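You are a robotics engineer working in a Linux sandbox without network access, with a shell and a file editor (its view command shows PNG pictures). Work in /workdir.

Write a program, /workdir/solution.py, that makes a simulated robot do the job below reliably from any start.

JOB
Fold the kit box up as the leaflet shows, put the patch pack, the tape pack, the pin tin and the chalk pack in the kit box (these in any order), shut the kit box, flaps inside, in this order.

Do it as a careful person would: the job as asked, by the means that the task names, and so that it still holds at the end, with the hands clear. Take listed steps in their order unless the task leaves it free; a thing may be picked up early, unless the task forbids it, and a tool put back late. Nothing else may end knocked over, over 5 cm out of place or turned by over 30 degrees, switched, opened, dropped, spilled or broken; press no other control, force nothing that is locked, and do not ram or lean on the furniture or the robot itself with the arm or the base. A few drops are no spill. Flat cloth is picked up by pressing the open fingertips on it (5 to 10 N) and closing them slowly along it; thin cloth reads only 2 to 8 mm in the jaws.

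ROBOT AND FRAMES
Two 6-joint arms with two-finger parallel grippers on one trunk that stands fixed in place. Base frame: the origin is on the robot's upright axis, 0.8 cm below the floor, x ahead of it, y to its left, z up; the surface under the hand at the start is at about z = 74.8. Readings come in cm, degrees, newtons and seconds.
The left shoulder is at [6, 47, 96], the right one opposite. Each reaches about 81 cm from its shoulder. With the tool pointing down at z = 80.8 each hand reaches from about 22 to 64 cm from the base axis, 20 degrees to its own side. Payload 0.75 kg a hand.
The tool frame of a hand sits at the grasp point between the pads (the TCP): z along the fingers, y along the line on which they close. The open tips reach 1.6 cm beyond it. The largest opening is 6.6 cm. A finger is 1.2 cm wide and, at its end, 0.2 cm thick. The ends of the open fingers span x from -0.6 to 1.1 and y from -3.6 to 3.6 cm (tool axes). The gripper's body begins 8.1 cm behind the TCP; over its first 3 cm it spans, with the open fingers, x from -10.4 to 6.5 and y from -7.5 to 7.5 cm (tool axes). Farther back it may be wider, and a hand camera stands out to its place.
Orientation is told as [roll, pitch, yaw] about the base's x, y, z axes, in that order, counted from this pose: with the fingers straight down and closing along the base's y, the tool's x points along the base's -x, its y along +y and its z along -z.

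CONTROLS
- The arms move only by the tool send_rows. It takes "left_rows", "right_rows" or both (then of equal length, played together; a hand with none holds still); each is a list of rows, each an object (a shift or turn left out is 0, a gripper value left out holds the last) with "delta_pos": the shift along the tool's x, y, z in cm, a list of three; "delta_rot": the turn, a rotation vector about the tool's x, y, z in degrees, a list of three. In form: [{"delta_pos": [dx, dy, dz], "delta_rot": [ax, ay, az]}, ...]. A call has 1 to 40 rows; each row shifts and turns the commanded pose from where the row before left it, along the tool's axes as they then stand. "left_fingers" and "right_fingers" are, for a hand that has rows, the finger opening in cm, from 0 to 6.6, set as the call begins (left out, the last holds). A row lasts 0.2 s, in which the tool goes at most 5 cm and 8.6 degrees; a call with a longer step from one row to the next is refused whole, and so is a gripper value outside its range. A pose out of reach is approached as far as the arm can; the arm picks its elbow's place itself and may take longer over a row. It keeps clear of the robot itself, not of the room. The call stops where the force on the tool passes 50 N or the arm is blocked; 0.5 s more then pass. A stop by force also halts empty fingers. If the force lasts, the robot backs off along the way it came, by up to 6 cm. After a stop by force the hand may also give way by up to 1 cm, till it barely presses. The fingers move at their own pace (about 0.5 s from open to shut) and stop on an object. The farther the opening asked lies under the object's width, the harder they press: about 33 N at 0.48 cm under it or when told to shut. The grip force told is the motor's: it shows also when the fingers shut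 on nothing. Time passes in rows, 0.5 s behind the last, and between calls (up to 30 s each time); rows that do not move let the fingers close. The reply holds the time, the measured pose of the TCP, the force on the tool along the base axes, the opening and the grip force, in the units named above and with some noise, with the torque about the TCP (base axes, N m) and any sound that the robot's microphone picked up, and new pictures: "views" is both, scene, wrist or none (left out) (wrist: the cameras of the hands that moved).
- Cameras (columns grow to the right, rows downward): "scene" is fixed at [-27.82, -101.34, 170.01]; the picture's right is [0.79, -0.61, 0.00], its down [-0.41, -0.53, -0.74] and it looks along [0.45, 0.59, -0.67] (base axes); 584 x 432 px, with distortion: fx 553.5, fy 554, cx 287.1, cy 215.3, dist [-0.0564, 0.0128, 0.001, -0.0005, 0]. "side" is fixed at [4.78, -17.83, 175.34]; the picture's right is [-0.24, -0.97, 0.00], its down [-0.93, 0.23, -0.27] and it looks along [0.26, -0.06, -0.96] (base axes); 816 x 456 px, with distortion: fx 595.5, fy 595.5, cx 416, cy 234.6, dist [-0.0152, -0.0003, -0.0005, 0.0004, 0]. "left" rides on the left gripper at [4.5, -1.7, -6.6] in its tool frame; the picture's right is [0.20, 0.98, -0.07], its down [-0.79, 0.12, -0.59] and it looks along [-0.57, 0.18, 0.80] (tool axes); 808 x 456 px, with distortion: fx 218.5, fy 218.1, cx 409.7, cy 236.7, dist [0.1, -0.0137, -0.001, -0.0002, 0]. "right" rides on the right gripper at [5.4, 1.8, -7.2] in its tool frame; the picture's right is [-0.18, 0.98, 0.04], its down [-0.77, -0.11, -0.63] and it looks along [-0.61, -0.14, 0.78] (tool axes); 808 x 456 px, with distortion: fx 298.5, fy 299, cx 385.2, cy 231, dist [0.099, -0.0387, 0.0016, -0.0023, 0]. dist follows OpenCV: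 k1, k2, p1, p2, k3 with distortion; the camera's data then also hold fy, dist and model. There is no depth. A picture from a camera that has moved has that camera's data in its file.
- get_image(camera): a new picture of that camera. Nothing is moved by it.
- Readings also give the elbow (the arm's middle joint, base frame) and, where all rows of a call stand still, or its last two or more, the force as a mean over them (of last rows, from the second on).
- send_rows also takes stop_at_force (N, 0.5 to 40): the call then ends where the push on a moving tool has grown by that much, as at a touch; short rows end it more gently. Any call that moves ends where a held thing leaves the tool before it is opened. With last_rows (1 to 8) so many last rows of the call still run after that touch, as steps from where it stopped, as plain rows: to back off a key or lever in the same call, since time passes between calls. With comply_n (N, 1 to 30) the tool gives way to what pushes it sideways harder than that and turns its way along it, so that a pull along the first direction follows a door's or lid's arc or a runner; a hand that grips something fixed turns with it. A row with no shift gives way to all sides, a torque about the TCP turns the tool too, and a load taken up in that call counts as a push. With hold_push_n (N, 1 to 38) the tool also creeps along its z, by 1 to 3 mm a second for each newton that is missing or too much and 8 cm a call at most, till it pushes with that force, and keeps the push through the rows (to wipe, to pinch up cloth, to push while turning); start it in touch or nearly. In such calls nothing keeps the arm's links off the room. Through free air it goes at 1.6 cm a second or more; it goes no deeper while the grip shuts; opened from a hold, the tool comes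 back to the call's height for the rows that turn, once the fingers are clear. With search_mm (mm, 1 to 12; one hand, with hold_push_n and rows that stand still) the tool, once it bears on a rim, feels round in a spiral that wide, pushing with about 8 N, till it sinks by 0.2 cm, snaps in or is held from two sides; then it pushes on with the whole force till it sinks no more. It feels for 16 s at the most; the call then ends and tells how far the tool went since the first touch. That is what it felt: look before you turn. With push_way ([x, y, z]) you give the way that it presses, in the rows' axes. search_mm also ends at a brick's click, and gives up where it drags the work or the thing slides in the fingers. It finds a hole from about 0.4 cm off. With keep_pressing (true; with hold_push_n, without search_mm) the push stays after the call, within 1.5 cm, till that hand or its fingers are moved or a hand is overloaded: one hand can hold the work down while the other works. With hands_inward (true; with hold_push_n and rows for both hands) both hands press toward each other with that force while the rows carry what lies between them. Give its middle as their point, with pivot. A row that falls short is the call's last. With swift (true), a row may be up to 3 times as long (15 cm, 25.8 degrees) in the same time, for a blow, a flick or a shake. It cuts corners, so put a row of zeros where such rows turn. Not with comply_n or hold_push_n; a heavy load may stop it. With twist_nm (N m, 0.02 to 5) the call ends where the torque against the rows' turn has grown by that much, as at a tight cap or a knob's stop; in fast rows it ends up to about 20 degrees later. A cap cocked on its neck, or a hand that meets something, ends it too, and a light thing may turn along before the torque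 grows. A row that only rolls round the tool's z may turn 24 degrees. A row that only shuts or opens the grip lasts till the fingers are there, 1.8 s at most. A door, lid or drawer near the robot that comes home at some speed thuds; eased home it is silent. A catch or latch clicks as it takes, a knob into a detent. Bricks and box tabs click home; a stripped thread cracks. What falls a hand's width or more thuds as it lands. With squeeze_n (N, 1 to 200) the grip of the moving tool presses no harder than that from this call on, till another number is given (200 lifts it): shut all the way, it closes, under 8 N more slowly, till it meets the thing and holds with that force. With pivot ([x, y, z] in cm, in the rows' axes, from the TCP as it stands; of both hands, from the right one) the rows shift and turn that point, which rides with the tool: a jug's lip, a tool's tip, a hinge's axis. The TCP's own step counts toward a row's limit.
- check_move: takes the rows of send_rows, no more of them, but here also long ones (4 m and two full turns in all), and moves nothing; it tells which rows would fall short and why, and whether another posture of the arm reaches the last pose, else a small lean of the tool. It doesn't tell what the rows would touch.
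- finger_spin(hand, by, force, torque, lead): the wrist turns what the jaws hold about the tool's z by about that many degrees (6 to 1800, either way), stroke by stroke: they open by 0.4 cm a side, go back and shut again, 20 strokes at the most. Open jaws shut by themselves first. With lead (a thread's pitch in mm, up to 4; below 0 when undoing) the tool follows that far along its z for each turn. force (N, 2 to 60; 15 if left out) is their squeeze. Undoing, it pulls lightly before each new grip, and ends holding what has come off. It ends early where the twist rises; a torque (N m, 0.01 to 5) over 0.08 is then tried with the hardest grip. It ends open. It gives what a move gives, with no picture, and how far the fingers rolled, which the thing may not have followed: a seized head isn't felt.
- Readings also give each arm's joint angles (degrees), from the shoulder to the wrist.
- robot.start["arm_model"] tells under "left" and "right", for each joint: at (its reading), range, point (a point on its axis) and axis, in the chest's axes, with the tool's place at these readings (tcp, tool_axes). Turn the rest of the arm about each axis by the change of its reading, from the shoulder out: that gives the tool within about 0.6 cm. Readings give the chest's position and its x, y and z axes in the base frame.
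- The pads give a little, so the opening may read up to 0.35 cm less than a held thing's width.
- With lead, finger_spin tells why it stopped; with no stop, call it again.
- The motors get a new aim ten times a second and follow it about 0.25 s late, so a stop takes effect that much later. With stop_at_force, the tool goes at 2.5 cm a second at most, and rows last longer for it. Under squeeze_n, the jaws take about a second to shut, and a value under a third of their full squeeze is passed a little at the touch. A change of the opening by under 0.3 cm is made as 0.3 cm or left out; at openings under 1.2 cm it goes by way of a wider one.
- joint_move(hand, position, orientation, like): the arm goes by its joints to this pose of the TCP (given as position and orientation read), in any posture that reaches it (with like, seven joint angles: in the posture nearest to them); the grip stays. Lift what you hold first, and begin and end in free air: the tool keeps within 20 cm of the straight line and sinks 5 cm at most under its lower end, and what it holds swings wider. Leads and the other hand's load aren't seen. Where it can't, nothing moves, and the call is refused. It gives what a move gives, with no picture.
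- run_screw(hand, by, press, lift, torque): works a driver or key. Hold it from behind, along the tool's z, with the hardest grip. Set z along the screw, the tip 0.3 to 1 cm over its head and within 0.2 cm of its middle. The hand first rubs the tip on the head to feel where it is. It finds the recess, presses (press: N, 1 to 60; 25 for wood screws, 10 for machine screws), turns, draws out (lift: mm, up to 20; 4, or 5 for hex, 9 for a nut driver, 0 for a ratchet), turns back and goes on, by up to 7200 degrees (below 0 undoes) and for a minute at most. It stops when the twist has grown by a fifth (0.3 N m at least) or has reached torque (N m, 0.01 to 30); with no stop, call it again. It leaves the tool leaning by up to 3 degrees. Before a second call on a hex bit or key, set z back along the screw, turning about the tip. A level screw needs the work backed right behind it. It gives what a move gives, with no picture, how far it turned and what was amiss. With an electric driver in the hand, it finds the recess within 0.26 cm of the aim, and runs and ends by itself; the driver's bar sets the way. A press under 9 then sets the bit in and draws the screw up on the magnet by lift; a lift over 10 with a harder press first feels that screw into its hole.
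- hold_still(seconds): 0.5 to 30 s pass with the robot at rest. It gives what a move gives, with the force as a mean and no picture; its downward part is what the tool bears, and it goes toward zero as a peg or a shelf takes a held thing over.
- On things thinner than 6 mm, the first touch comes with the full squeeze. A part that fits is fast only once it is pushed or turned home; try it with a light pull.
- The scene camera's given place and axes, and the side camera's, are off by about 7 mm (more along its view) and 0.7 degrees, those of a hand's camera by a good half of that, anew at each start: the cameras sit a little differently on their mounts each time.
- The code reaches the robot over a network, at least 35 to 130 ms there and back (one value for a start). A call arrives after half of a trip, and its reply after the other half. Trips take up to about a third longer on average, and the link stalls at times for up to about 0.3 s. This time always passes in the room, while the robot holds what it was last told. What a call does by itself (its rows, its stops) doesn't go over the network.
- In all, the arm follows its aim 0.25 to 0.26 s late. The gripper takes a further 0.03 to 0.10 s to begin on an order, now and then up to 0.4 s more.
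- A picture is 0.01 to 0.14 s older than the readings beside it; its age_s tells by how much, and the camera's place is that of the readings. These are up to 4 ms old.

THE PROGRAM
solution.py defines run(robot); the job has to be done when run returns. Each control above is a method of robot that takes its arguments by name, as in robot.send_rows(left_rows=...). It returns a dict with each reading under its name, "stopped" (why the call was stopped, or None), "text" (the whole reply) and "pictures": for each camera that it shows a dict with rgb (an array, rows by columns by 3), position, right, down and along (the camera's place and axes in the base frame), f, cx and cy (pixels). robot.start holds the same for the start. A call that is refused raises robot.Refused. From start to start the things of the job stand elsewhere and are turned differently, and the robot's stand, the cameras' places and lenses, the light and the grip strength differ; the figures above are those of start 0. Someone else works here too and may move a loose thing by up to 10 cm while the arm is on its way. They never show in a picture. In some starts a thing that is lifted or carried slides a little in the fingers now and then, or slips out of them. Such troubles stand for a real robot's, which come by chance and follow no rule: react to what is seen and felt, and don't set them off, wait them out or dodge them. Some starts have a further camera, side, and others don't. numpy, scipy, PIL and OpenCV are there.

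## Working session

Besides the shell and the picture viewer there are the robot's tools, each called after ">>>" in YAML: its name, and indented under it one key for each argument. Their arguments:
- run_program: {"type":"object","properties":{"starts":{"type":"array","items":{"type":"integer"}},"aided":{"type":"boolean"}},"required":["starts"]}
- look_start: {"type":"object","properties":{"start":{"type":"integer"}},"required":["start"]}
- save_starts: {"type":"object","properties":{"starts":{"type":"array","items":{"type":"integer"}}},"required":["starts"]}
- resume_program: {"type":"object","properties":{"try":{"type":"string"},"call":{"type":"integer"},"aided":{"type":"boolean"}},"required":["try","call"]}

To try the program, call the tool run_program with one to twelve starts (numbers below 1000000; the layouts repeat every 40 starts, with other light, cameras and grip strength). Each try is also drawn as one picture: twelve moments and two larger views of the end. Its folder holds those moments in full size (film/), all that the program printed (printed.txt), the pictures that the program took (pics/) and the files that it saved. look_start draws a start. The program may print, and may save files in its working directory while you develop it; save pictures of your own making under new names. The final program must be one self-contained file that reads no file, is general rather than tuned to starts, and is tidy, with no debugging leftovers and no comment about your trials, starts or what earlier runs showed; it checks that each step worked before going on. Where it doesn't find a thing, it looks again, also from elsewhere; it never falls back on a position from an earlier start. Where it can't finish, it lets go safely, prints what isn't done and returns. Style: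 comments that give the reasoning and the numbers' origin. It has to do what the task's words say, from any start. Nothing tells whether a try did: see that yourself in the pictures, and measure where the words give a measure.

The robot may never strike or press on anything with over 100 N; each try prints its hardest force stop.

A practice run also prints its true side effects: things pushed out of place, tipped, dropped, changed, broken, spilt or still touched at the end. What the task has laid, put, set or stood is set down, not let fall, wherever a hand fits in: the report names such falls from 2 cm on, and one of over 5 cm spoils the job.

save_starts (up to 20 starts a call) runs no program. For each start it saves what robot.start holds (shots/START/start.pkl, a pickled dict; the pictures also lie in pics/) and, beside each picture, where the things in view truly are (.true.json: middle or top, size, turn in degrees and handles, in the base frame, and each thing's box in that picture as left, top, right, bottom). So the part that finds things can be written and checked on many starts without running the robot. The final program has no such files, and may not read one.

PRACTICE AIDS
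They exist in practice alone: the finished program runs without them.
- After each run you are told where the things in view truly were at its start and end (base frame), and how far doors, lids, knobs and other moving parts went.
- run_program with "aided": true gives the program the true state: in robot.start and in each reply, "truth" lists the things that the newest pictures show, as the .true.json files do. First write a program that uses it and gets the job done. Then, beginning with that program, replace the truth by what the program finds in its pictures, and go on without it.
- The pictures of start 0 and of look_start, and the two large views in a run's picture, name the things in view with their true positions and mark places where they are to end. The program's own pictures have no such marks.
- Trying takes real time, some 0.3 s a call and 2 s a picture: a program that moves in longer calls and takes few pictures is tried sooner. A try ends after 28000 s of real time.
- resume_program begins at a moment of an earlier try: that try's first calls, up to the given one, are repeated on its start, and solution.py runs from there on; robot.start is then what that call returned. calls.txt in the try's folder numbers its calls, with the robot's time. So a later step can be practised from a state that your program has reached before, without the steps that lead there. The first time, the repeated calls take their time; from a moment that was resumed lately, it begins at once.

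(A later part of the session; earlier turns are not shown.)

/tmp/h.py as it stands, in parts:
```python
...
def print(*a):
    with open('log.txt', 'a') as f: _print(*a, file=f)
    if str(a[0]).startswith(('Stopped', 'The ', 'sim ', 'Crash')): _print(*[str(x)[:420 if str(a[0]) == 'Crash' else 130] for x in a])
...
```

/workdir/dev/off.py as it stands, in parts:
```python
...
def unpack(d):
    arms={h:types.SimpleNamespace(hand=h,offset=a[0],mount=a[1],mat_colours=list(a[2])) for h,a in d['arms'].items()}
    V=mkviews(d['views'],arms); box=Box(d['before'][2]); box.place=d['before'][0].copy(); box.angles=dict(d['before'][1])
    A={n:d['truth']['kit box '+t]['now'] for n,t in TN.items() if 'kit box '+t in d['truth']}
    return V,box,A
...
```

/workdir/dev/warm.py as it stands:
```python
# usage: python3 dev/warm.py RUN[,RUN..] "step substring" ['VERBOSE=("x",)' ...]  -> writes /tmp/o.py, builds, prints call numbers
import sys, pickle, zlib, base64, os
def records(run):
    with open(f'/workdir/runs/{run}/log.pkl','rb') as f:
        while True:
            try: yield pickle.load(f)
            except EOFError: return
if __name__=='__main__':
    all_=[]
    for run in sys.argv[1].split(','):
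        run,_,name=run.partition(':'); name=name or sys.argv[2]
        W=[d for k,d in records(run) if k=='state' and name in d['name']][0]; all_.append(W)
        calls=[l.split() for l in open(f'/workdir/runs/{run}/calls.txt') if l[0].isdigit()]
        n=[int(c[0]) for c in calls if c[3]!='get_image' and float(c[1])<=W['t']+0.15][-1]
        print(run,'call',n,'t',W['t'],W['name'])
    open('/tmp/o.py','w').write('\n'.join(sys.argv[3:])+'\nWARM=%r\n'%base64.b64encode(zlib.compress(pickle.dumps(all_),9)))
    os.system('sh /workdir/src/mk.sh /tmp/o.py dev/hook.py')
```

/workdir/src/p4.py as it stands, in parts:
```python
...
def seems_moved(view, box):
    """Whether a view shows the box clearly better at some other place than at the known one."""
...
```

>>> run_program:
  starts: [125,136,138,142,148,149,151,152,156,157,158,159]
  aided: true

```text
start 125: the program ran to its end; ended at 1756 s after 809 calls; force stops 6, the hardest at 64 N; side effects: none; picture: runs/070_start125/film.png
truly, at the start (base frame, cm): kit box middle [42.7, -12.5, 75.1], turned 160.0 degrees; patch pack middle [47.2, 18.7, 75.9], turned 76.0 degrees; kit box inside top [42.6, -12.6, 75.3], turned 160.0 degrees; tape pack middle [53.5, 31.0, 75.8], turned -157.0 degrees; pin tin middle [38.8, 21.2, 76.0], turned -86.0 degrees; chalk pack middle [37.7, 10.1, 75.8], turned 64.0 degrees; side wall middle [38.3, 38.9, 81.2], turned -66.0 degrees; kit box right side middle [32.0, -8.6, 75.1], turned to -0.0 degrees (shut 90.0, open 0.0); kit box right back ear middle [28.4, -18.7, 75.1], turned to 0.0 degrees (shut 90.0, open 0.0); side wall middle [35.8, 44.4, 81.2], turned -66.0 degrees; kit box right front ear middle [35.7, 1.5, 75.1], turned to -0.0 degrees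 (shut 90.0, open 0.0); slotted block middle [37.0, 41.7, 76.2], turned -66.0 degrees; kit box inner wall middle [48.4, 3.3, 75.1], turned to -0.0 degrees (shut 90.0, open 0.0); kit box back wall middle [39.0, -22.6, 75.1], turned to -0.0 degrees (shut 90.0, open 0.0); kit box wall top middle [47.4, 0.5, 75.1], turned to -0.0 degrees (shut 90.0, open 0.0); kit box right lid wing middle [25.8, -29.2, 75.1], turned to 0.0 degrees (shut 90.0, open 0.0)
truly, at the end (base frame, cm): kit box middle [43.1, -0.2, 75.1], turned 172.0 degrees; patch pack middle [48.1, 22.8, 75.9], turned -120.0 degrees; kit box inside top [43.1, -0.4, 75.3], turned 172.0 degrees; tape pack middle [53.5, 31.0, 75.8], turned -157.0 degrees; pin tin middle [38.8, 21.2, 76.0], turned -86.0 degrees; chalk pack middle [28.0, 18.9, 75.8], turned -30.0 degrees; side wall middle [35.8, 44.4, 81.2], turned -66.0 degrees; side wall middle [38.3, 38.9, 81.2], turned -66.0 degrees; slotted block middle [37.0, 41.7, 76.2], turned -66.0 degrees; reel rod middle [38.7, 55.0, 81.5], turned 87.0 degrees; rod collar middle [20.9, 50.1, 75.4], turned 108.0 degrees; rod collar middle [29.3, 53.1, 75.4], turned 67.0 degrees; kit box lid flap middle [38.9, -30.9, 75.1], turned to 0.1 degrees (shut 90.0, open 0.0); reel rod middle [47.1, 54.5, 81.5], turned 87.0 degrees; rod block middle [42.9, 54.7, 76.3], turned -93.0 degrees; kit box right lid wing middle [30.0, -20.1, 75.1], turned to 0.3 degrees (shut 90.0, open 0.0)
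truly, parts that move: kit box right side turns from 90 (shut) to 0 (open) degrees: -0 at the start, -0 to 137.1 on the way, 89.7 at the end; kit box right back ear turns from 90 (shut) to 0 (open) degrees: 0 at the start, -5.1 to 156.5 on the way, 92.9 at the end; kit box right front ear turns from 90 (shut) to 0 (open) degrees: -0 at the start, -5.1 to 166.6 on the way, 89.6 at the end; kit box inner wall turns from 90 (shut) to 0 (open) degrees: -0 at the start, -0 to 129.4 on the way, 86.5 at the end; kit box back wall turns from 90 (shut) to 0 (open) degrees: -0 at the start, -0.6 to 0.2 on the way, -0 at the end; kit box wall top turns from 90 (shut) to 0 (open) degrees: -0 at the start, -0.2 to 94 on the way, 92.7 at the end; kit box right lid wing turns from 90 (shut) to 0 (open) degrees: 0 at the start, 0 to 10.5 on the way, 0.3 at the end; kit box lid flap turns from 90 (shut) to 0 (open) degrees: 0 at the start, 0 to 0.1 on the way, 0.1 at the end
Stopped: folding up the near wing did not succeed. Not done: folding up the near wing; folding up the far wing; folding up the tuc
sim 1755 real 1698

start 136: the program ran to its end; ended at 3193 s after 1439 calls; force stops 5, the hardest at 67 N; side effects: none; picture: runs/070_start136/film.png
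truly, at the start (base frame, cm): kit box middle [39.7, -24.1, 74.2], turned 161.0 degrees; patch pack middle [31.9, -0.3, 75.0], turned 6.0 degrees; kit box inside top [39.6, -24.3, 74.3], turned 161.0 degrees; tape pack middle [54.1, 15.1, 74.9], turned -68.0 degrees; pin tin middle [33.1, 12.0, 75.0], turned 61.0 degrees; chalk pack middle [47.9, 8.7, 74.9], turned 109.0 degrees; kit box right side middle [29.0, -20.5, 74.2], turned to -0.0 degrees (shut 90.0, open 0.0); kit box front wall middle [43.2, -13.9, 74.2], turned to -0.0 degrees (shut 90.0, open 0.0); kit box right front ear middle [32.5, -10.3, 74.2], turned to -0.0 degrees (shut 90.0, open 0.0); kit box back wall middle [36.2, -34.4, 74.2], turned to -0.0 degrees (shut 90.0, open 0.0); kit box right back ear middle [25.5, -30.7, 74.2], turned to 0.0 degrees (shut 90.0, open 0.0); side wall middle [48.5, 26.5, 80.1], turned -70.0 degrees; kit box wall top middle [44.2, -11.0, 74.2], turned to -0.0 degrees (shut 90.0, open 0.0); kit box left side middle [50.4, -27.8, 74.2], turned to -0.0 degrees (shut 90.0, open 0.0); kit box inner wall middle [45.1, -8.3, 74.2], turned to -0.0 degrees (shut 90.0, open 0.0); side wall middle [46.5, 32.1, 80.1], turned -70.0 degrees
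truly, at the end (base frame, cm): kit box middle [38.9, -2.5, 74.2], turned 139.0 degrees; patch pack middle [34.0, -3.2, 75.3], turned -132.0 degrees; kit box inside top [38.8, -2.7, 74.3], turned 139.0 degrees; tape pack middle [37.8, 1.7, 75.2], turned 138.0 degrees; pin tin middle [43.4, -4.0, 75.3], turned -24.0 degrees; chalk pack middle [39.2, -7.5, 75.2], turned 139.0 degrees; reel rod middle [42.1, 40.3, 81.1], turned 103.0 degrees; rod collar middle [30.8, 34.3, 74.5], turned 85.0 degrees; rod collar middle [29.2, 41.8, 74.5], turned 114.0 degrees; kit box lid flap middle [29.6, -13.2, 92.6], turned to 103.5 degrees (shut 90.0, open 0.0); side wall middle [46.5, 32.1, 80.1], turned -70.0 degrees; kit box left lid wing middle [37.5, -18.0, 86.0], turned to 62.5 degrees (shut 90.0, open 0.0); reel rod middle [51.1, 42.4, 81.1], turned 103.0 degrees; side wall middle [48.5, 26.5, 80.1], turned -70.0 degrees; kit box lid middle [29.6, -13.2, 85.1], turned to 30.4 degrees (shut 90.0, open 0.0); rod block middle [46.6, 41.4, 75.5], turned -77.0 degrees
truly, parts that move: kit box right side turns from 90 (shut) to 0 (open) degrees: -0 at the start, -0 to 134.3 on the way, 89.4 at the end; kit box front wall turns from 90 (shut) to 0 (open) degrees: -0 at the start, -0.1 to 92.1 on the way, 89.5 at the end; kit box right front ear turns from 90 (shut) to 0 (open) degrees: -0 at the start, -1.2 to 159.3 on the way, 89.6 at the end; kit box back wall turns from 90 (shut) to 0 (open) degrees: -0 at the start, -2.4 to 90.6 on the way, 40.9 at the end; kit box right back ear turns from 90 (shut) to 0 (open) degrees: 0 at the start, -1.2 to 155.1 on the way, 90 at the end; kit box wall top turns from 90 (shut) to 0 (open) degrees: -0 at the start, -0.4 to 94.2 on the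 way, 92.2 at the end; kit box left side turns from 90 (shut) to 0 (open) degrees: -0 at the start, -0 to 141.8 on the way, 89.4 at the end; kit box inner wall turns from 90 (shut) to 0 (open) degrees: -0 at the start, -0 to 128.2 on the way, 87.1 at the end
Stopped: bringing the lid's wings inside did not succeed. Not done: bringing the lid's wings inside; shutting the lid.
sim 3192 real 3008

start 138: the program ran to its end; ended at 3072 s after 1436 calls; force stops 2, the hardest at 57 N; side effects: none; picture: runs/070_start138/film.png
truly, at the start (base frame, cm): kit box middle [34.5, -20.9, 73.2], turned 154.0 degrees; patch pack middle [36.9, 8.1, 74.0], turned 61.0 degrees; kit box inside top [34.4, -21.0, 73.4], turned 154.0 degrees; tape pack middle [46.3, 2.1, 74.0], turned 46.0 degrees; pin tin middle [37.3, 26.7, 74.1], turned 65.0 degrees; chalk pack middle [51.7, 10.5, 74.1], turned 69.0 degrees; kit box front wall middle [39.2, -11.1, 73.2], turned to -0.0 degrees (shut 90.0, open 0.0); kit box right front ear middle [29.0, -6.2, 73.2], turned to -0.0 degrees (shut 90.0, open 0.0); kit box right side middle [24.3, -15.9, 73.2], turned to -0.0 degrees (shut 90.0, open 0.0); kit box wall top middle [40.5, -8.4, 73.2], turned to -0.0 degrees (shut 90.0, open 0.0); kit box inner wall middle [41.8, -5.8, 73.2], turned to -0.0 degrees (shut 90.0, open 0.0); kit box back wall middle [29.8, -30.6, 73.2], turned to -0.0 degrees (shut 90.0, open 0.0); kit box left front ear middle [49.4, -16.1, 73.2], turned to -0.0 degrees (shut 90.0, open 0.0); kit box left side middle [44.7, -25.8, 73.2], turned to -0.0 degrees (shut 90.0, open 0.0); kit box right back ear middle [19.7, -25.6, 73.2], turned to 0.0 degrees (shut 90.0, open 0.0); leaflet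 middle [61.1, -21.2, 86.3], turned -104.0 degrees
truly, at the end (base frame, cm): kit box middle [36.1, -1.8, 73.2], turned 139.0 degrees; kit box inside top [36.0, -1.9, 73.4], turned 139.0 degrees; rod collar middle [31.6, 43.2, 73.6], turned 35.0 degrees; reel rod middle [45.8, 45.5, 79.9], turned 76.0 degrees; reel rod middle [54.5, 43.3, 79.9], turned 76.0 degrees; rod block middle [50.1, 44.4, 74.4], turned -104.0 degrees; side wall middle [55.4, 31.8, 78.8], turned -94.0 degrees; side wall middle [55.0, 26.2, 78.8], turned -94.0 degrees; slotted block middle [55.2, 29.0, 74.2], turned -94.0 degrees
truly, parts that move: kit box front wall turns from 90 (shut) to 0 (open) degrees: -0 at the start, -0.1 to 91.2 on the way, 89.5 at the end; kit box right front ear turns from 90 (shut) to 0 (open) degrees: -0 at the start, -5.6 to 159.2 on the way, 89.6 at the end; kit box right side turns from 90 (shut) to 0 (open) degrees: -0 at the start, -0 to 137.3 on the way, 89.6 at the end; kit box wall top turns from 90 (shut) to 0 (open) degrees: -0 at the start, -0.5 to 94 on the way, 90.1 at the end; kit box inner wall turns from 90 (shut) to 0 (open) degrees: -0 at the start, -0.1 to 139.5 on the way, 89.1 at the end; kit box back wall turns from 90 (shut) to 0 (open) degrees: -0 at the start, -0.2 to 90.5 on the way, 90.2 at the end; kit box left front ear turns from 90 (shut) to 0 (open) degrees: -0 at the start, -8.3 to 157.6 on the way, 89.6 at the end; kit box left side turns from 90 (shut) to 0 (open) degrees: -0 at the start, -0 to 138.7 on the way, 89.6 at the end
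The kit box is folded, packed and shut.
sim 3072 real 2921

start 142: the program ran to its end; ended at 2826 s after 1401 calls; force stops 0; side effects: none; picture: runs/070_start142/film.png
truly, at the start (base frame, cm): kit box middle [37.7, -16.9, 75.1], turned 170.0 degrees; patch pack middle [37.1, 25.0, 76.0], turned 106.0 degrees; kit box inside top [37.6, -17.1, 75.2], turned 170.0 degrees; tape pack middle [48.4, 15.9, 75.8], turned 171.0 degrees; pin tin middle [57.9, 13.4, 75.9], turned 175.0 degrees; chalk pack middle [52.3, 0.4, 75.9], turned 26.0 degrees; kit box right side middle [26.5, -15.0, 75.1], turned to -0.0 degrees (shut 90.0, open 0.0); kit box right back ear middle [24.7, -25.6, 75.1], turned to 0.0 degrees (shut 90.0, open 0.0); kit box back wall middle [35.9, -27.6, 75.1], turned to -0.0 degrees (shut 90.0, open 0.0); kit box right front ear middle [28.3, -4.4, 75.1], turned to -0.0 degrees (shut 90.0, open 0.0); kit box front wall middle [39.5, -6.2, 75.1], turned to -0.0 degrees (shut 90.0, open 0.0); kit box wall top middle [40.0, -3.3, 75.1], turned to -0.0 degrees (shut 90.0, open 0.0); kit box left side middle [48.8, -18.8, 75.1], turned to -0.0 degrees (shut 90.0, open 0.0); kit box inner wall middle [40.4, -0.4, 75.1], turned to -0.0 degrees (shut 90.0, open 0.0); kit box left back ear middle [47.0, -29.4, 75.1], turned to 0.0 degrees (shut 90.0, open 0.0); kit box left front ear middle [50.6, -8.2, 75.1], turned to -0.0 degrees (shut 90.0, open 0.0)
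truly, at the end (base frame, cm): kit box middle [37.8, -2.5, 75.1], turned 142.0 degrees; patch pack middle [33.6, -3.6, 76.3], turned -39.0 degrees; kit box inside top [37.7, -2.6, 75.2], turned 142.0 degrees; tape pack middle [37.5, 0.5, 76.1], turned -39.0 degrees; pin tin middle [42.8, -5.0, 76.2], turned 75.0 degrees; chalk pack middle [38.7, -8.1, 76.2], turned 141.0 degrees; kit box lid flap middle [29.0, -13.7, 94.4], turned to 79.8 degrees (shut 90.0, open 0.0); kit box left lid wing middle [37.3, -17.9, 86.9], turned to 63.8 degrees (shut 90.0, open 0.0); kit box lid middle [29.1, -13.6, 86.1], turned to 30.0 degrees (shut 90.0, open 0.0); rod collar middle [41.2, 46.8, 75.4], turned 86.0 degrees; side wall middle [52.2, 33.0, 80.9], turned -135.0 degrees; reel rod middle [54.2, 49.3, 81.9], turned 83.0 degrees; side wall middle [56.3, 37.2, 80.9], turned -135.0 degrees; kit box right lid wing middle [23.0, -6.7, 86.9], turned to 64.2 degrees (shut 90.0, open 0.0); rod collar middle [45.0, 57.3, 75.4], turned 51.0 degrees; slotted block middle [54.2, 35.1, 76.1], turned -135.0 degrees
truly, parts that move: kit box right side turns from 90 (shut) to 0 (open) degrees: -0 at the start, -0 to 138.4 on the way, 89.5 at the end; kit box right back ear turns from 90 (shut) to 0 (open) degrees: 0 at the start, -7.7 to 154.4 on the way, 91.1 at the end; kit box back wall turns from 90 (shut) to 0 (open) degrees: -0 at the start, -0.4 to 90.6 on the way, 42.7 at the end; kit box right front ear turns from 90 (shut) to 0 (open) degrees: -0 at the start, -7.7 to 159.9 on the way, 89.6 at the end; kit box front wall turns from 90 (shut) to 0 (open) degrees: -0 at the start, -0.1 to 91.3 on the way, 89.5 at the end; kit box wall top turns from 90 (shut) to 0 (open) degrees: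 -0 at the start, -0.5 to 94.3 on the way, 92.7 at the end; kit box left side turns from 90 (shut) to 0 (open) degrees: -0 at the start, -0 to 139.2 on the way, 89.5 at the end; kit box inner wall turns from 90 (shut) to 0 (open) degrees: -0 at the start, -0.1 to 130.9 on the way, 86.5 at the end
Stopped: bringing the lid's wings inside did not succeed. Not done: bringing the lid's wings inside; shutting the lid.
sim 2826 real 2533

start 148: the program ran to its end; ended at 2743 s after 1345 calls; force stops 1, the hardest at 53 N; side effects: none; picture: runs/070_start148/film.png
truly, at the start (base frame, cm): kit box middle [35.8, -18.2, 74.4], turned -174.0 degrees; patch pack middle [57.1, 15.5, 75.2], turned -70.0 degrees; kit box inside top [35.8, -18.3, 74.5], turned -174.0 degrees; tape pack middle [47.3, 20.6, 75.1], turned -81.0 degrees; pin tin middle [32.3, 16.5, 75.2], turned -148.0 degrees; chalk pack middle [44.8, 7.9, 75.3], turned 163.0 degrees; side wall middle [47.9, 29.7, 79.9], turned -107.0 degrees; side wall middle [49.5, 35.0, 79.9], turned -107.0 degrees; slotted block middle [48.7, 32.3, 75.4], turned -107.0 degrees; reel rod middle [42.6, 46.0, 81.6], turned 81.0 degrees; kit box right front ear middle [23.4, -8.6, 74.4], turned to -0.0 degrees (shut 90.0, open 0.0); kit box wall top middle [34.4, -4.4, 74.4], turned to -0.0 degrees (shut 90.0, open 0.0); kit box front wall middle [34.7, -7.4, 74.4], turned to -0.0 degrees (shut 90.0, open 0.0); kit box inner wall middle [34.1, -1.5, 74.4], turned to -0.0 degrees (shut 90.0, open 0.0); rod collar middle [30.9, 44.2, 74.8], turned 74.0 degrees; reel rod middle [51.9, 44.4, 81.6], turned 81.0 degrees
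truly, at the end (base frame, cm): kit box middle [36.9, -1.0, 74.4], turned 155.0 degrees; kit box inside top [36.8, -1.2, 74.5], turned 155.0 degrees; reel rod middle [42.6, 46.0, 81.6], turned 81.0 degrees; rod collar middle [30.9, 44.2, 74.8], turned 74.0 degrees; rod collar middle [34.8, 50.8, 74.8], turned 125.0 degrees; side wall middle [47.9, 29.7, 79.9], turned -107.0 degrees; side wall middle [49.5, 35.0, 79.9], turned -107.0 degrees; reel rod middle [51.9, 44.4, 81.6], turned 81.0 degrees; rod block middle [47.3, 45.2, 75.7], turned -99.0 degrees; slotted block middle [48.7, 32.3, 75.4], turned -107.0 degrees; kit box wall top middle [40.2, 6.1, 79.7], turned to 89.8 degrees (shut 90.0, open 0.0); dispenser base middle [50.4, 59.6, 75.5], turned -94.0 degrees; kit box back wall middle [33.5, -8.4, 77.1], turned to 90.5 degrees (shut 90.0, open 0.0); kit box front wall middle [40.4, 6.4, 77.1], turned to 89.5 degrees (shut 90.0, open 0.0); leaflet middle [65.8, -33.6, 87.5], turned -95.0 degrees
truly, parts that move: kit box right front ear turns from 90 (shut) to 0 (open) degrees: -0 at the start, -10.9 to 159.6 on the way, 89.6 at the end; kit box wall top turns from 90 (shut) to 0 (open) degrees: -0 at the start, -0.3 to 94.7 on the way, 89.8 at the end; kit box front wall turns from 90 (shut) to 0 (open) degrees: -0 at the start, -0.1 to 93.4 on the way, 89.5 at the end; kit box inner wall turns from 90 (shut) to 0 (open) degrees: -0 at the start, -0.1 to 127.8 on the way, 89.4 at the end; kit box right lid wing turns from 90 (shut) to 0 (open) degrees: 0 at the start, 0 to 108.1 on the way, 88.1 at the end; kit box lid turns from 90 (shut) to 0 (open) degrees: 0 at the start, -0.1 to 92.4 on the way, 92.4 at the end; kit box right back ear turns from 90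 (shut) to 0 (open) degrees: 0 at the start, -10.9 to 159.7 on the way, 94.2 at the end; kit box lid flap turns from 90 (shut) to 0 (open) degrees: 0 at the start, 0 to 172 on the way, 103.1 at the end
The kit box is folded, packed and shut.
sim 2742 real 2506

start 149: the program ran to its end; ended at 2965 s after 1413 calls; force stops 3, the hardest at 58 N; side effects: none; picture: runs/070_start149/film.png
truly, at the start (base frame, cm): kit box middle [39.0, -26.5, 74.8], turned 164.0 degrees; patch pack middle [60.4, 14.8, 75.7], turned -154.0 degrees; kit box inside top [39.0, -26.7, 75.0], turned 164.0 degrees; tape pack middle [35.7, 5.2, 75.6], turned -156.0 degrees; pin tin middle [44.2, 8.9, 75.7], turned 2.0 degrees; chalk pack middle [44.0, 24.9, 75.6], turned -178.0 degrees; kit box right side middle [28.1, -23.4, 74.8], turned to -0.0 degrees (shut 90.0, open 0.0); kit box front wall middle [41.9, -16.1, 74.8], turned to -0.0 degrees (shut 90.0, open 0.0); kit box inner wall middle [43.6, -10.4, 74.8], turned to 0.0 degrees (shut 90.0, open 0.0); kit box right front ear middle [31.0, -13.1, 74.8], turned to -0.0 degrees (shut 90.0, open 0.0); kit box wall top middle [42.8, -13.2, 74.8], turned to 0.0 degrees (shut 90.0, open 0.0); kit box back wall middle [36.1, -36.9, 74.8], turned to 0.0 degrees (shut 90.0, open 0.0); kit box right back ear middle [25.2, -33.8, 74.8], turned to 0.0 degrees (shut 90.0, open 0.0); kit box left side middle [49.9, -29.6, 74.8], turned to -0.0 degrees (shut 90.0, open 0.0); kit box left front ear middle [52.8, -19.2, 74.8], turned to -0.0 degrees (shut 90.0, open 0.0); kit box left back ear middle [47.0, -39.9, 74.8], turned to 0.0 degrees (shut 90.0, open 0.0)
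truly, at the end (base frame, cm): kit box inside top [38.7, -2.6, 75.0], turned 141.0 degrees; rod collar middle [45.0, 52.0, 75.2], turned 114.0 degrees; reel rod middle [54.0, 53.6, 81.3], turned 82.0 degrees; side wall middle [57.7, 36.8, 80.8], turned -75.0 degrees; rod collar middle [42.6, 59.5, 75.2], turned 111.0 degrees; side wall middle [59.2, 31.0, 80.8], turned -75.0 degrees; kit box back wall middle [33.7, -8.8, 77.5], turned to 90.5 degrees (shut 90.0, open 0.0); slotted block middle [58.4, 33.9, 75.9], turned -75.0 degrees
truly, parts that move: kit box right side turns from 90 (shut) to 0 (open) degrees: -0 at the start, -0 to 139.3 on the way, 90.4 at the end; kit box front wall turns from 90 (shut) to 0 (open) degrees: -0 at the start, -0.1 to 90.6 on the way, 89.5 at the end; kit box inner wall turns from 90 (shut) to 0 (open) degrees: 0 at the start, -0.1 to 132.8 on the way, 86.8 at the end; kit box right front ear turns from 90 (shut) to 0 (open) degrees: -0 at the start, -9.7 to 161.1 on the way, 89.6 at the end; kit box wall top turns from 90 (shut) to 0 (open) degrees: 0 at the start, -0.7 to 94.2 on the way, 92.5 at the end; kit box back wall turns from 90 (shut) to 0 (open) degrees: 0 at the start, -1.3 to 90.6 on the way, 90.5 at the end; kit box right back ear turns from 90 (shut) to 0 (open) degrees: 0 at the start, -9.7 to 156.3 on the way, 92.4 at the end; kit box left side turns from 90 (shut) to 0 (open) degrees: -0 at the start, -0 to 139.3 on the way, 89.6 at the end
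The kit box is folded, packed and shut.
sim 2964 real 2740

start 151: the program did not end by itself; ended at 829 s after 442 calls; force stops 1, the hardest at 64 N; side effects: kit tape is still touched; picture: runs/070_start151/film.png
truly, at the start (base frame, cm): kit box middle [36.6, -8.8, 75.0], turned 166.0 degrees; patch pack middle [29.9, 23.0, 75.8], turned -6.0 degrees; kit box inside top [36.5, -9.0, 75.2], turned 166.0 degrees; tape pack middle [38.4, 18.4, 75.7], turned -100.0 degrees; pin tin middle [38.4, 29.2, 75.9], turned -145.0 degrees; chalk pack middle [47.1, 24.0, 75.9], turned 170.0 degrees; kit box front wall middle [39.2, 1.7, 75.0], turned to -0.0 degrees (shut 90.0, open 0.0); kit box wall top middle [39.9, 4.5, 75.0], turned to -0.0 degrees (shut 90.0, open 0.0); kit box right front ear middle [28.2, 4.4, 75.0], turned to -0.0 degrees (shut 90.0, open 0.0); kit box right side middle [25.6, -6.1, 75.0], turned to -0.0 degrees (shut 90.0, open 0.0); kit box inner wall middle [40.7, 7.4, 75.0], turned to -0.0 degrees (shut 90.0, open 0.0); kit box left front ear middle [50.1, -1.2, 75.0], turned to -0.0 degrees (shut 90.0, open 0.0); kit box left side middle [47.5, -11.6, 75.0], turned to -0.0 degrees (shut 90.0, open 0.0); side wall middle [50.2, 42.0, 81.2], turned -123.0 degrees; kit box back wall middle [33.9, -19.3, 75.0], turned to -0.0 degrees (shut 90.0, open 0.0); kit box right back ear middle [23.0, -16.5, 75.0], turned to 0.0 degrees (shut 90.0, open 0.0)
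truly, at the end (base frame, cm): kit box middle [39.9, -18.7, 75.0], turned -172.0 degrees; patch pack middle [29.7, 27.2, 75.8], turned 120.0 degrees; kit box inside top [39.9, -18.9, 75.2], turned -172.0 degrees; tape pack middle [55.7, 21.5, 78.7], turned 0.0 degrees; pin tin middle [38.4, 29.2, 75.9], turned -145.0 degrees; chalk pack middle [47.1, 24.0, 75.9], turned 170.0 degrees; side wall middle [50.2, 42.0, 81.2], turned -123.0 degrees; slotted block middle [51.9, 44.6, 76.1], turned -123.0 degrees; side wall middle [53.6, 47.2, 81.2], turned -123.0 degrees; kit box left front ear middle [47.3, -6.8, 77.6], turned to -1.1 degrees (shut 90.0, open 0.0); kit box right back ear middle [32.6, -30.7, 77.6], turned to -0.7 degrees (shut 90.0, open 0.0); kit box right lid wing middle [32.9, -41.4, 75.0], turned to 0.0 degrees (shut 90.0, open 0.0); kit box inner wall middle [37.8, -4.1, 77.6], turned to 73.4 degrees (shut 90.0, open 0.0); kit box wall top middle [37.9, -5.0, 75.0], turned to 1.4 degrees (shut 90.0, open 0.0); leaflet middle [69.0, -10.1, 88.1], turned -88.0 degrees; kit box lid middle [43.0, -39.6, 75.0], turned to 0.0 degrees (shut 90.0, open 0.0)
truly, parts that move: kit box front wall turns from 90 (shut) to 0 (open) degrees: -0 at the start, -0.1 to 0.4 on the way, -0 at the end; kit box wall top turns from 90 (shut) to 0 (open) degrees: -0 at the start, -0 to 14.5 on the way, 1.4 at the end; kit box right front ear turns from 90 (shut) to 0 (open) degrees: -0 at the start, -13.6 to 0.5 on the way, -0.7 at the end; kit box right side turns from 90 (shut) to 0 (open) degrees: -0 at the start, -0 to 141.2 on the way, 83.3 at the end; kit box inner wall turns from 90 (shut) to 0 (open) degrees: -0 at the start, -0.1 to 125.4 on the way, 73.4 at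 the end; kit box left front ear turns from 90 (shut) to 0 (open) degrees: -0 at the start, -11.2 to -0 on the way, -1.1 at the end; kit box left side turns from 90 (shut) to 0 (open) degrees: -0 at the start, -0 to 140 on the way, 82.2 at the end; kit box back wall turns from 90 (shut) to 0 (open) degrees: -0 at the start, -0.4 to 0.1 on the way, -0 at the end

start 152: the program ran to its end; ended at 2411 s after 1124 calls; force stops 0; side effects: none; picture: runs/070_start152/film.png
truly, at the start (base frame, cm): kit box middle [35.8, -15.2, 73.8], turned 151.0 degrees; patch pack middle [52.6, 3.9, 74.6], turned -17.0 degrees; kit box inside top [35.7, -15.4, 74.0], turned 151.0 degrees; tape pack middle [50.2, 23.6, 74.5], turned -67.0 degrees; pin tin middle [44.2, 14.8, 74.7], turned -93.0 degrees; chalk pack middle [59.8, 9.4, 74.7], turned -93.0 degrees; side wall middle [47.3, 34.1, 79.9], turned -76.0 degrees; side wall middle [45.8, 40.0, 79.9], turned -76.0 degrees; kit box right side middle [25.9, -9.7, 73.8], turned to -0.0 degrees (shut 90.0, open 0.0); kit box back wall middle [30.5, -24.7, 73.8], turned to -0.0 degrees (shut 90.0, open 0.0); slotted block middle [46.5, 37.1, 74.9], turned -76.0 degrees; kit box front wall middle [41.1, -5.8, 73.8], turned to -0.0 degrees (shut 90.0, open 0.0); kit box right back ear middle [20.7, -19.1, 73.8], turned to 0.0 degrees (shut 90.0, open 0.0); kit box right front ear middle [31.2, -0.3, 73.8], turned to -0.0 degrees (shut 90.0, open 0.0); kit box wall top middle [42.5, -3.2, 73.8], turned to -0.0 degrees (shut 90.0, open 0.0); kit box left side middle [45.7, -20.7, 73.8], turned to -0.0 degrees (shut 90.0, open 0.0)
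truly, at the end (base frame, cm): kit box middle [39.2, -1.6, 73.8], turned 145.0 degrees; kit box inside top [39.1, -1.7, 74.0], turned 145.0 degrees; rod collar middle [33.4, 44.6, 74.2], turned 103.0 degrees; side wall middle [45.8, 40.0, 79.9], turned -76.0 degrees; side wall middle [47.3, 34.1, 79.9], turned -76.0 degrees; reel rod middle [48.1, 50.3, 81.1], turned 83.0 degrees; slotted block middle [46.5, 37.1, 74.9], turned -76.0 degrees; reel rod middle [57.6, 49.2, 81.1], turned 83.0 degrees; rod block middle [52.9, 49.7, 75.2], turned -97.0 degrees
truly, parts that move: kit box right side turns from 90 (shut) to 0 (open) degrees: -0 at the start, -0 to 139.3 on the way, 89.9 at the end; kit box back wall turns from 90 (shut) to 0 (open) degrees: -0 at the start, -1.5 to 90.6 on the way, 90.1 at the end; kit box front wall turns from 90 (shut) to 0 (open) degrees: -0 at the start, -0.1 to 91.2 on the way, 89.5 at the end; kit box right back ear turns from 90 (shut) to 0 (open) degrees: 0 at the start, -9.6 to 155.8 on the way, 92.6 at the end; kit box right front ear turns from 90 (shut) to 0 (open) degrees: -0 at the start, -9.6 to 172 on the way, 89.6 at the end; kit box wall top turns from 90 (shut) to 0 (open) degrees: -0 at the start, -0.1 to 94.2 on the way, 92.4 at the end; kit box left side turns from 90 (shut) to 0 (open) degrees: -0 at the start, -0 to 140.5 on the way, 89.7 at the end; kit box inner wall turns from 90 (shut) to 0 (open) degrees: -0 at the start, -0.1 to 129.5 on the way, 86.8 at the end
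The kit box is folded, packed and shut.
sim 2411 real 2289

start 156: the program ran to its end; ended at 2418 s after 1105 calls; force stops 2, the hardest at 63 N; side effects: none; picture: runs/070_start156/film.png
truly, at the start (base frame, cm): kit box middle [34.5, -11.3, 73.7], turned 157.0 degrees; patch pack middle [45.2, 22.3, 74.6], turned -60.0 degrees; kit box inside top [34.5, -11.5, 73.9], turned 157.0 degrees; tape pack middle [32.9, 27.2, 74.4], turned 89.0 degrees; pin tin middle [60.8, 15.4, 74.6], turned 18.0 degrees; chalk pack middle [57.7, 21.7, 74.5], turned 137.0 degrees; kit box front wall middle [38.7, -1.3, 73.7], turned to -0.0 degrees (shut 90.0, open 0.0); kit box wall top middle [39.9, 1.5, 73.7], turned to -0.0 degrees (shut 90.0, open 0.0); kit box right front ear middle [28.2, 3.0, 73.7], turned to -0.0 degrees (shut 90.0, open 0.0); kit box right side middle [24.1, -6.9, 73.7], turned to -0.0 degrees (shut 90.0, open 0.0); kit box inner wall middle [41.0, 4.2, 73.7], turned to -0.0 degrees (shut 90.0, open 0.0); kit box left front ear middle [49.1, -5.7, 73.7], turned to -0.0 degrees (shut 90.0, open 0.0); kit box left side middle [45.0, -15.7, 73.7], turned to -0.0 degrees (shut 90.0, open 0.0); kit box back wall middle [30.4, -21.3, 73.7], turned to -0.0 degrees (shut 90.0, open 0.0); kit box right back ear middle [20.0, -16.9, 73.7], turned to 0.0 degrees (shut 90.0, open 0.0); kit box left back ear middle [40.8, -25.6, 73.7], turned to 0.0 degrees (shut 90.0, open 0.0)
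truly, at the end (base frame, cm): kit box middle [52.1, 19.0, 73.7], turned 142.0 degrees; patch pack middle [48.0, 18.6, 74.9], turned 53.0 degrees; kit box inside top [52.0, 18.8, 73.9], turned 142.0 degrees; tape pack middle [51.9, 23.4, 74.7], turned -36.0 degrees; pin tin middle [57.1, 17.6, 74.9], turned 25.0 degrees; chalk pack middle [52.9, 13.7, 74.8], turned 142.0 degrees; side wall middle [49.0, 36.4, 79.6], turned -131.0 degrees; kit box right side middle [45.2, 24.3, 76.4], turned to 89.6 degrees (shut 90.0, open 0.0); side wall middle [52.9, 40.8, 79.6], turned -131.0 degrees; rod collar middle [38.5, 58.6, 74.0], turned 57.0 degrees; slotted block middle [51.0, 38.6, 74.8], turned -131.0 degrees; kit box right lid wing middle [32.8, 8.9, 79.3], turned to 63.4 degrees (shut 90.0, open 0.0); kit box right back ear middle [42.7, 16.2, 76.4], turned to 87.7 degrees (shut 90.0, open 0.0); reel rod middle [53.9, 55.0, 80.2], turned 40.0 degrees; kit box wall top middle [56.9, 25.2, 79.0], turned to 91.3 degrees (shut 90.0, open 0.0); rod collar middle [38.1, 65.3, 74.0], turned 60.0 degrees
truly, parts that move: kit box front wall turns from 90 (shut) to 0 (open) degrees: -0 at the start, -0.1 to 90.5 on the way, 89.5 at the end; kit box wall top turns from 90 (shut) to 0 (open) degrees: -0 at the start, -0.1 to 94.8 on the way, 91.3 at the end; kit box right front ear turns from 90 (shut) to 0 (open) degrees: -0 at the start, -10.3 to 156 on the way, 89.6 at the end; kit box right side turns from 90 (shut) to 0 (open) degrees: -0 at the start, -0 to 139.6 on the way, 89.6 at the end; kit box inner wall turns from 90 (shut) to 0 (open) degrees: -0 at the start, -0.1 to 133.5 on the way, 87.9 at the end; kit box left front ear turns from 90 (shut) to 0 (open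) degrees: -0 at the start, -10.9 to 158.4 on the way, 89.6 at the end; kit box left side turns from 90 (shut) to 0 (open) degrees: -0 at the start, -0 to 139.9 on the way, 89.3 at the end; kit box back wall turns from 90 (shut) to 0 (open) degrees: -0 at the start, -0.5 to 88.2 on the way, 3.4 at the end
Stopped: the box is not to be made out in the pictures. Not done: bringing the lid's wings inside; shutting the lid.
sim 2417 real 2295

start 157: the program ran to its end; ended at 2570 s after 1161 calls; force stops 1, the hardest at 60 N; side effects: none; picture: runs/070_start157/film.png
truly, at the start (base frame, cm): kit box middle [35.2, -21.4, 73.4], turned 158.0 degrees; patch pack middle [52.9, 6.3, 74.3], turned 151.0 degrees; kit box inside top [35.2, -21.5, 73.5], turned 158.0 degrees; tape pack middle [51.7, 20.9, 74.1], turned 84.0 degrees; pin tin middle [25.1, 26.0, 74.2], turned -134.0 degrees; chalk pack middle [29.8, 9.0, 74.2], turned -40.0 degrees; kit box front wall middle [39.3, -11.4, 73.4], turned to -0.0 degrees (shut 90.0, open 0.0); kit box right front ear middle [28.8, -7.2, 73.4], turned to -0.0 degrees (shut 90.0, open 0.0); kit box right side middle [24.8, -17.2, 73.4], turned to -0.0 degrees (shut 90.0, open 0.0); kit box wall top middle [40.4, -8.6, 73.4], turned to -0.0 degrees (shut 90.0, open 0.0); kit box inner wall middle [41.5, -5.9, 73.4], turned to -0.0 degrees (shut 90.0, open 0.0); side wall middle [47.2, 30.6, 79.5], turned -82.0 degrees; kit box right back ear middle [20.7, -27.1, 73.4], turned to 0.0 degrees (shut 90.0, open 0.0); kit box back wall middle [31.2, -31.4, 73.4], turned to -0.0 degrees (shut 90.0, open 0.0); kit box left front ear middle [49.8, -15.7, 73.4], turned to -0.0 degrees (shut 90.0, open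 0.0); kit box left side middle [45.7, -25.6, 73.4], turned to -0.0 degrees (shut 90.0, open 0.0)
truly, at the end (base frame, cm): kit box inside top [36.2, -2.2, 73.5], turned 142.0 degrees; reel rod middle [36.9, 50.1, 79.9], turned 61.0 degrees; rod collar middle [25.4, 44.3, 73.7], turned 111.0 degrees; reel rod middle [44.5, 45.9, 79.9], turned 61.0 degrees; rod collar middle [29.0, 48.1, 73.7], turned 70.0 degrees; side wall middle [46.4, 36.7, 79.5], turned -82.0 degrees; side wall middle [47.2, 30.6, 79.5], turned -82.0 degrees; rod block middle [40.7, 48.0, 74.6], turned -119.0 degrees; slotted block middle [46.8, 33.7, 74.4], turned -82.0 degrees; dispenser base middle [44.0, 63.1, 74.5], turned -98.0 degrees; kit box back wall middle [31.2, -8.6, 76.0], turned to 89.1 degrees (shut 90.0, open 0.0)
truly, parts that move: kit box front wall turns from 90 (shut) to 0 (open) degrees: -0 at the start, -0.1 to 90.5 on the way, 89.5 at the end; kit box right front ear turns from 90 (shut) to 0 (open) degrees: -0 at the start, -11 to 158.9 on the way, 89.6 at the end; kit box right side turns from 90 (shut) to 0 (open) degrees: -0 at the start, -0 to 139.9 on the way, 89.7 at the end; kit box wall top turns from 90 (shut) to 0 (open) degrees: -0 at the start, -0.4 to 94.1 on the way, 90.6 at the end; kit box inner wall turns from 90 (shut) to 0 (open) degrees: -0 at the start, -0.2 to 130.9 on the way, 88.7 at the end; kit box right back ear turns from 90 (shut) to 0 (open) degrees: 0 at the start, -11 to 156.3 on the way, 90 at the end; kit box back wall turns from 90 (shut) to 0 (open) degrees: -0 at the start, -0.6 to 90.5 on the way, 89.1 at the end; kit box left front ear turns from 90 (shut) to 0 (open) degrees: -0 at the start, -7.4 to 157.1 on the way, 89.6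 at the end
The kit box is folded, packed and shut.
sim 2569 real 2365

start 158: the program ran to its end; ended at 2062 s after 1026 calls; force stops 5, the hardest at 62 N; side effects: none; picture: runs/070_start158/film.png
truly, at the start (base frame, cm): kit box middle [45.0, -11.9, 74.3], turned -174.0 degrees; patch pack middle [64.5, 18.5, 75.1], turned -133.0 degrees; kit box inside top [45.0, -12.1, 74.4], turned -174.0 degrees; tape pack middle [52.9, 29.0, 75.0], turned -123.0 degrees; pin tin middle [28.9, 12.0, 75.2], turned -101.0 degrees; chalk pack middle [44.9, 14.1, 75.1], turned 128.0 degrees; side wall middle [48.8, 39.7, 80.3], turned -91.0 degrees; side wall middle [48.9, 45.8, 80.3], turned -91.0 degrees; kit box right front ear middle [32.7, -2.3, 74.3], turned to -0.0 degrees (shut 90.0, open 0.0); kit box right side middle [33.8, -13.0, 74.3], turned to -0.0 degrees (shut 90.0, open 0.0); slotted block middle [48.8, 42.7, 75.3], turned -91.0 degrees; kit box front wall middle [44.0, -1.1, 74.3], turned to -0.0 degrees (shut 90.0, open 0.0); reel rod middle [41.4, 55.1, 81.5], turned 93.0 degrees; kit box wall top middle [43.7, 1.8, 74.3], turned to -0.0 degrees (shut 90.0, open 0.0); kit box inner wall middle [43.4, 4.8, 74.3], turned to -0.0 degrees (shut 90.0, open 0.0); rod collar middle [30.4, 46.6, 74.6], turned 55.0 degrees
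truly, at the end (base frame, cm): kit box middle [44.3, -1.7, 74.3], turned 167.0 degrees; patch pack middle [58.2, 22.2, 75.1], turned -60.0 degrees; kit box inside top [44.2, -1.9, 74.4], turned 167.0 degrees; tape pack middle [52.9, 29.0, 75.0], turned -123.0 degrees; pin tin middle [30.0, 20.6, 75.2], turned 64.0 degrees; chalk pack middle [42.0, 24.6, 75.1], turned 119.0 degrees; rod collar middle [30.4, 46.6, 74.6], turned 55.0 degrees; reel rod middle [41.4, 55.1, 81.5], turned 93.0 degrees; side wall middle [48.8, 39.7, 80.3], turned -91.0 degrees; kit box lid flap middle [37.5, -31.9, 74.3], turned to 0.1 degrees (shut 90.0, open 0.0); side wall middle [48.9, 45.8, 80.3], turned -91.0 degrees; rod collar middle [33.5, 56.0, 74.6], turned 105.0 degrees; slotted block middle [48.8, 42.7, 75.3], turned -91.0 degrees; kit box right lid wing middle [29.6, -20.4, 74.4], turned to 2.6 degrees (shut 90.0, open 0.0); reel rod middle [51.0, 55.5, 81.5], turned 93.0 degrees; kit box lid middle [39.6, -22.3, 74.3], turned to 0.0 degrees (shut 90.0, open 0.0)
truly, parts that move: kit box right front ear turns from 90 (shut) to 0 (open) degrees: -0 at the start, -4.9 to 158.1 on the way, 89.6 at the end; kit box right side turns from 90 (shut) to 0 (open) degrees: -0 at the start, -0 to 137 on the way, 89.7 at the end; kit box front wall turns from 90 (shut) to 0 (open) degrees: -0 at the start, -0.2 to 94.4 on the way, 89.5 at the end; kit box wall top turns from 90 (shut) to 0 (open) degrees: -0 at the start, -0.4 to 93.6 on the way, 91.9 at the end; kit box inner wall turns from 90 (shut) to 0 (open) degrees: -0 at the start, -0 to 134.7 on the way, 87.4 at the end; kit box right lid wing turns from 90 (shut) to 0 (open) degrees: 0 at the start, 0 to 15.6 on the way,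 2.6 at the end; kit box right back ear turns from 90 (shut) to 0 (open) degrees: 0 at the start, -4.9 to 156.4 on the way, 92.8 at the end; kit box lid flap turns from 90 (shut) to 0 (open) degrees: 0 at the start, 0 to 0.1 on the way, 0.1 at the end
Stopped: folding up the near wing did not succeed. Not done: folding up the near wing; folding up the far wing; folding up the tuc
sim 2061 real 1921

start 159: the program ran to its end; ended at 2476 s after 1217 calls; force stops 4, the hardest at 58 N; side effects: none; picture: runs/070_start159/film.png
truly, at the start (base frame, cm): kit box middle [40.2, -21.5, 74.7], turned 162.0 degrees; patch pack middle [50.4, 6.9, 75.6], turned -123.0 degrees; kit box inside top [40.1, -21.6, 74.8], turned 162.0 degrees; tape pack middle [37.5, 5.4, 75.5], turned -92.0 degrees; pin tin middle [39.9, 13.1, 75.6], turned 98.0 degrees; chalk pack middle [37.6, 23.6, 75.4], turned -37.0 degrees; side wall middle [54.9, 24.1, 80.4], turned -88.0 degrees; side wall middle [54.7, 29.9, 80.4], turned -88.0 degrees; reel rod middle [49.1, 39.5, 81.6], turned 96.0 degrees; slotted block middle [54.8, 27.0, 75.7], turned -88.0 degrees; kit box right front ear middle [32.7, -7.8, 74.7], turned to -0.0 degrees (shut 90.0, open 0.0); kit box right side middle [29.4, -18.0, 74.7], turned to -0.0 degrees (shut 90.0, open 0.0); rod collar middle [32.7, 42.4, 75.0], turned 50.0 degrees; rod block middle [53.6, 40.0, 75.9], turned -84.0 degrees; reel rod middle [58.2, 40.5, 81.6], turned 96.0 degrees; kit box front wall middle [43.5, -11.1, 74.7], turned to -0.0 degrees (shut 90.0, open 0.0)
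truly, at the end (base frame, cm): kit box middle [37.1, -2.9, 74.7], turned 140.0 degrees; kit box inside top [36.9, -3.0, 74.8], turned 140.0 degrees; rod collar middle [32.7, 42.4, 75.0], turned 50.0 degrees; reel rod middle [49.1, 39.5, 81.6], turned 96.0 degrees; rod collar middle [39.8, 48.2, 75.0], turned 138.0 degrees; side wall middle [54.7, 29.9, 80.4], turned -88.0 degrees; rod block middle [53.6, 40.0, 75.9], turned -84.0 degrees; reel rod middle [58.2, 40.5, 81.6], turned 96.0 degrees; side wall middle [54.9, 24.1, 80.4], turned -88.0 degrees; slotted block middle [54.8, 27.0, 75.7], turned -88.0 degrees; dispenser base middle [52.1, 56.6, 75.7], turned -104.0 degrees; kit box back wall middle [31.8, -9.1, 77.3], turned to 90.5 degrees (shut 90.0, open 0.0); yellow ribbon reel middle [37.3, 69.5, 75.6], turned 129.0 degrees
truly, parts that move: kit box right front ear turns from 90 (shut) to 0 (open) degrees: -0 at the start, -5.7 to 164.6 on the way, 89.6 at the end; kit box right side turns from 90 (shut) to 0 (open) degrees: -0 at the start, -0 to 137.4 on the way, 89.7 at the end; kit box front wall turns from 90 (shut) to 0 (open) degrees: -0 at the start, -0.1 to 91.4 on the way, 89.5 at the end; kit box right lid wing turns from 90 (shut) to 0 (open) degrees: 0 at the start, 0 to 108 on the way, 88 at the end; kit box lid turns from 90 (shut) to 0 (open) degrees: 0 at the start, 0 to 92 on the way, 92 at the end; kit box lid flap turns from 90 (shut) to 0 (open) degrees: 0 at the start, 0 to 156.6 on the way, 93.3 at the end; kit box right back ear turns from 90 (shut) to 0 (open) degrees: 0 at the start, -5.6 to 157.4 on the way, 93.3 at the end; kit box back wall turns from 90 (shut) to 0 (open) degrees: -0 at the start, -0.6 to 90.6 on the way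, 90.5 at the end
The kit box is folded, packed and shut.
sim 2476 real 2174
```

```bash
cd /workdir
for r in runs/070*; do echo "== $r"; grep -E "^  [a-z]" $r/log.txt | grep -v -E "setting the|moving the box" | cut -c1-75 | sort | uniq -c; done; tail -5 runs/070_start151/log.txt | cut -c1-200; tail -4 runs/070_start151/calls.txt | cut -c1-200; cat runs/070_start151/printed.txt | tail -5; ls runs/070_start151; du -sh runs; df -h /workdir | tail -1; free -g | head -2
```

```text
== runs/070_start125
      7   the panel's edge slipped off the finger
      6   while letting go, the move was stopped in row 2 (right hand): the force o
== runs/070_start136
      1   the move was stopped in row 1 (right hand): the force on the tool passed 
      8   the panel's edge slipped off the finger
      4   while letting go, the move was stopped in row 2 (right hand): the force o
== runs/070_start138
      1   the box seems to have been moved
      6   the panel's edge slipped off the finger
      1   the pin tin is not properly between the fingers
      2   while letting go, the move was stopped in row 2 (right hand): the force o
== runs/070_start142
      1   the move was stopped in row 1 (right hand): the held thing left the tool;
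      7   the panel's edge slipped off the finger
== runs/070_start148
      1   the move was stopped in row 1 (right hand): the force on the tool passed 
== runs/070_start149
      1   the box seems to have been moved
      1   the move was stopped in row 5 (left hand): the held thing left the tool; 
     10   the panel's edge slipped off the finger
      1   while letting go, the move was stopped in row 1 (right hand): the force o
      2   while letting go, the move was stopped in row 2 (right hand): the force o
== runs/070_start151
      1   the panel's edge slipped off the finger
      1   while letting go, the move was stopped in row 2 (right hand): the force o
== runs/070_start152
      1   the box seems to have been moved
      1   the panel's edge slipped off the finger
== runs/070_start156
      1   the move was stopped in row 2 (right hand): the force on the tool passed 
      1   the panel's edge slipped off the finger
      1   while letting go, the move was stopped in row 2 (right hand): the force o
== runs/070_start157
      1   the panel's edge slipped off the finger
      1   while letting go, the move was stopped in row 2 (right hand): the force o
== runs/070_start158
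      2   the move was stopped in row 1 (right hand): the held thing left the tool;
      9   the panel's edge slipped off the finger
      5   while letting go, the move was stopped in row 2 (right hand): the force o
== runs/070_start159
      1   the box seems to have been moved
      3   the move was stopped in row 1 (right hand): the force on the tool passed 
      2   the panel's edge slipped off the finger
      1   while letting go, the move was stopped in row 2 (right hand): the force o
   find ('tape pack',) {'within': 12} True ('ta', array([38.6, 18.2]), 80, 7.4, 3.7, 'd', array([ 0. , -0.1]))
      m l [ 3.6 36.9  2.9] e[-0.1  0.1 -0.1] F[0 0 2] w5.99/0 t-0.1 
      m l [ 3.6 36.9  0.4] e[-0.  0. -0.] F[1 0 3] w5.99/0 t0.1 
      m l [ 3.6 36.9  0.3] e[-0.   0.  -0.1] F[ 2 -2  6] w3.71/8 t0.0 
      m l [21.3 37.4  3.4] e[ 0.   0.1 -0.2] F[-6  5  1] w3.71/8 t-0.4 
439 809.0 s send_rows
440 812.2 s send_rows
441 820.8 s send_rows
442 828.9 s send_rows
calls.txt
film
film.png
log.pkl
log.txt
pics
printed.txt
solution.py
16G	runs
/dev/vda        252G   18G   64G  22% /
               total        used        free      shared  buff/cache   available
Mem:               3           0           3           0           0           3
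```

```bash
cd /workdir && dmesg 2>/dev/null | grep -i -E "killed|oom|segf" | tail -4 | cut -c1-250; free -m | head -3; python3 - <<'EOF'
exec(open('/workdir/dev/off.py').read())
import resource
last=None
try:
    for k,d in records('070_start151'): last=(k,d)
except Exception as e: print('err',e)
k,d=last; print(k,d['t'])
if k=='near':
    V,box,A=unpack(d); m0=resource.getrusage(0).ru_maxrss; t=time.time(); print(seems_moved(V[0],box), time.time()-t, m0//1000, resource.getrusage(0).ru_maxrss//1000)
EOF
```

```text
               total        used        free      shared  buff/cache   available
Mem:            3987         349        3699          13         125        3638
Swap:              0           0           0
near 828.9
False 0.39358949661254883 104 245
```

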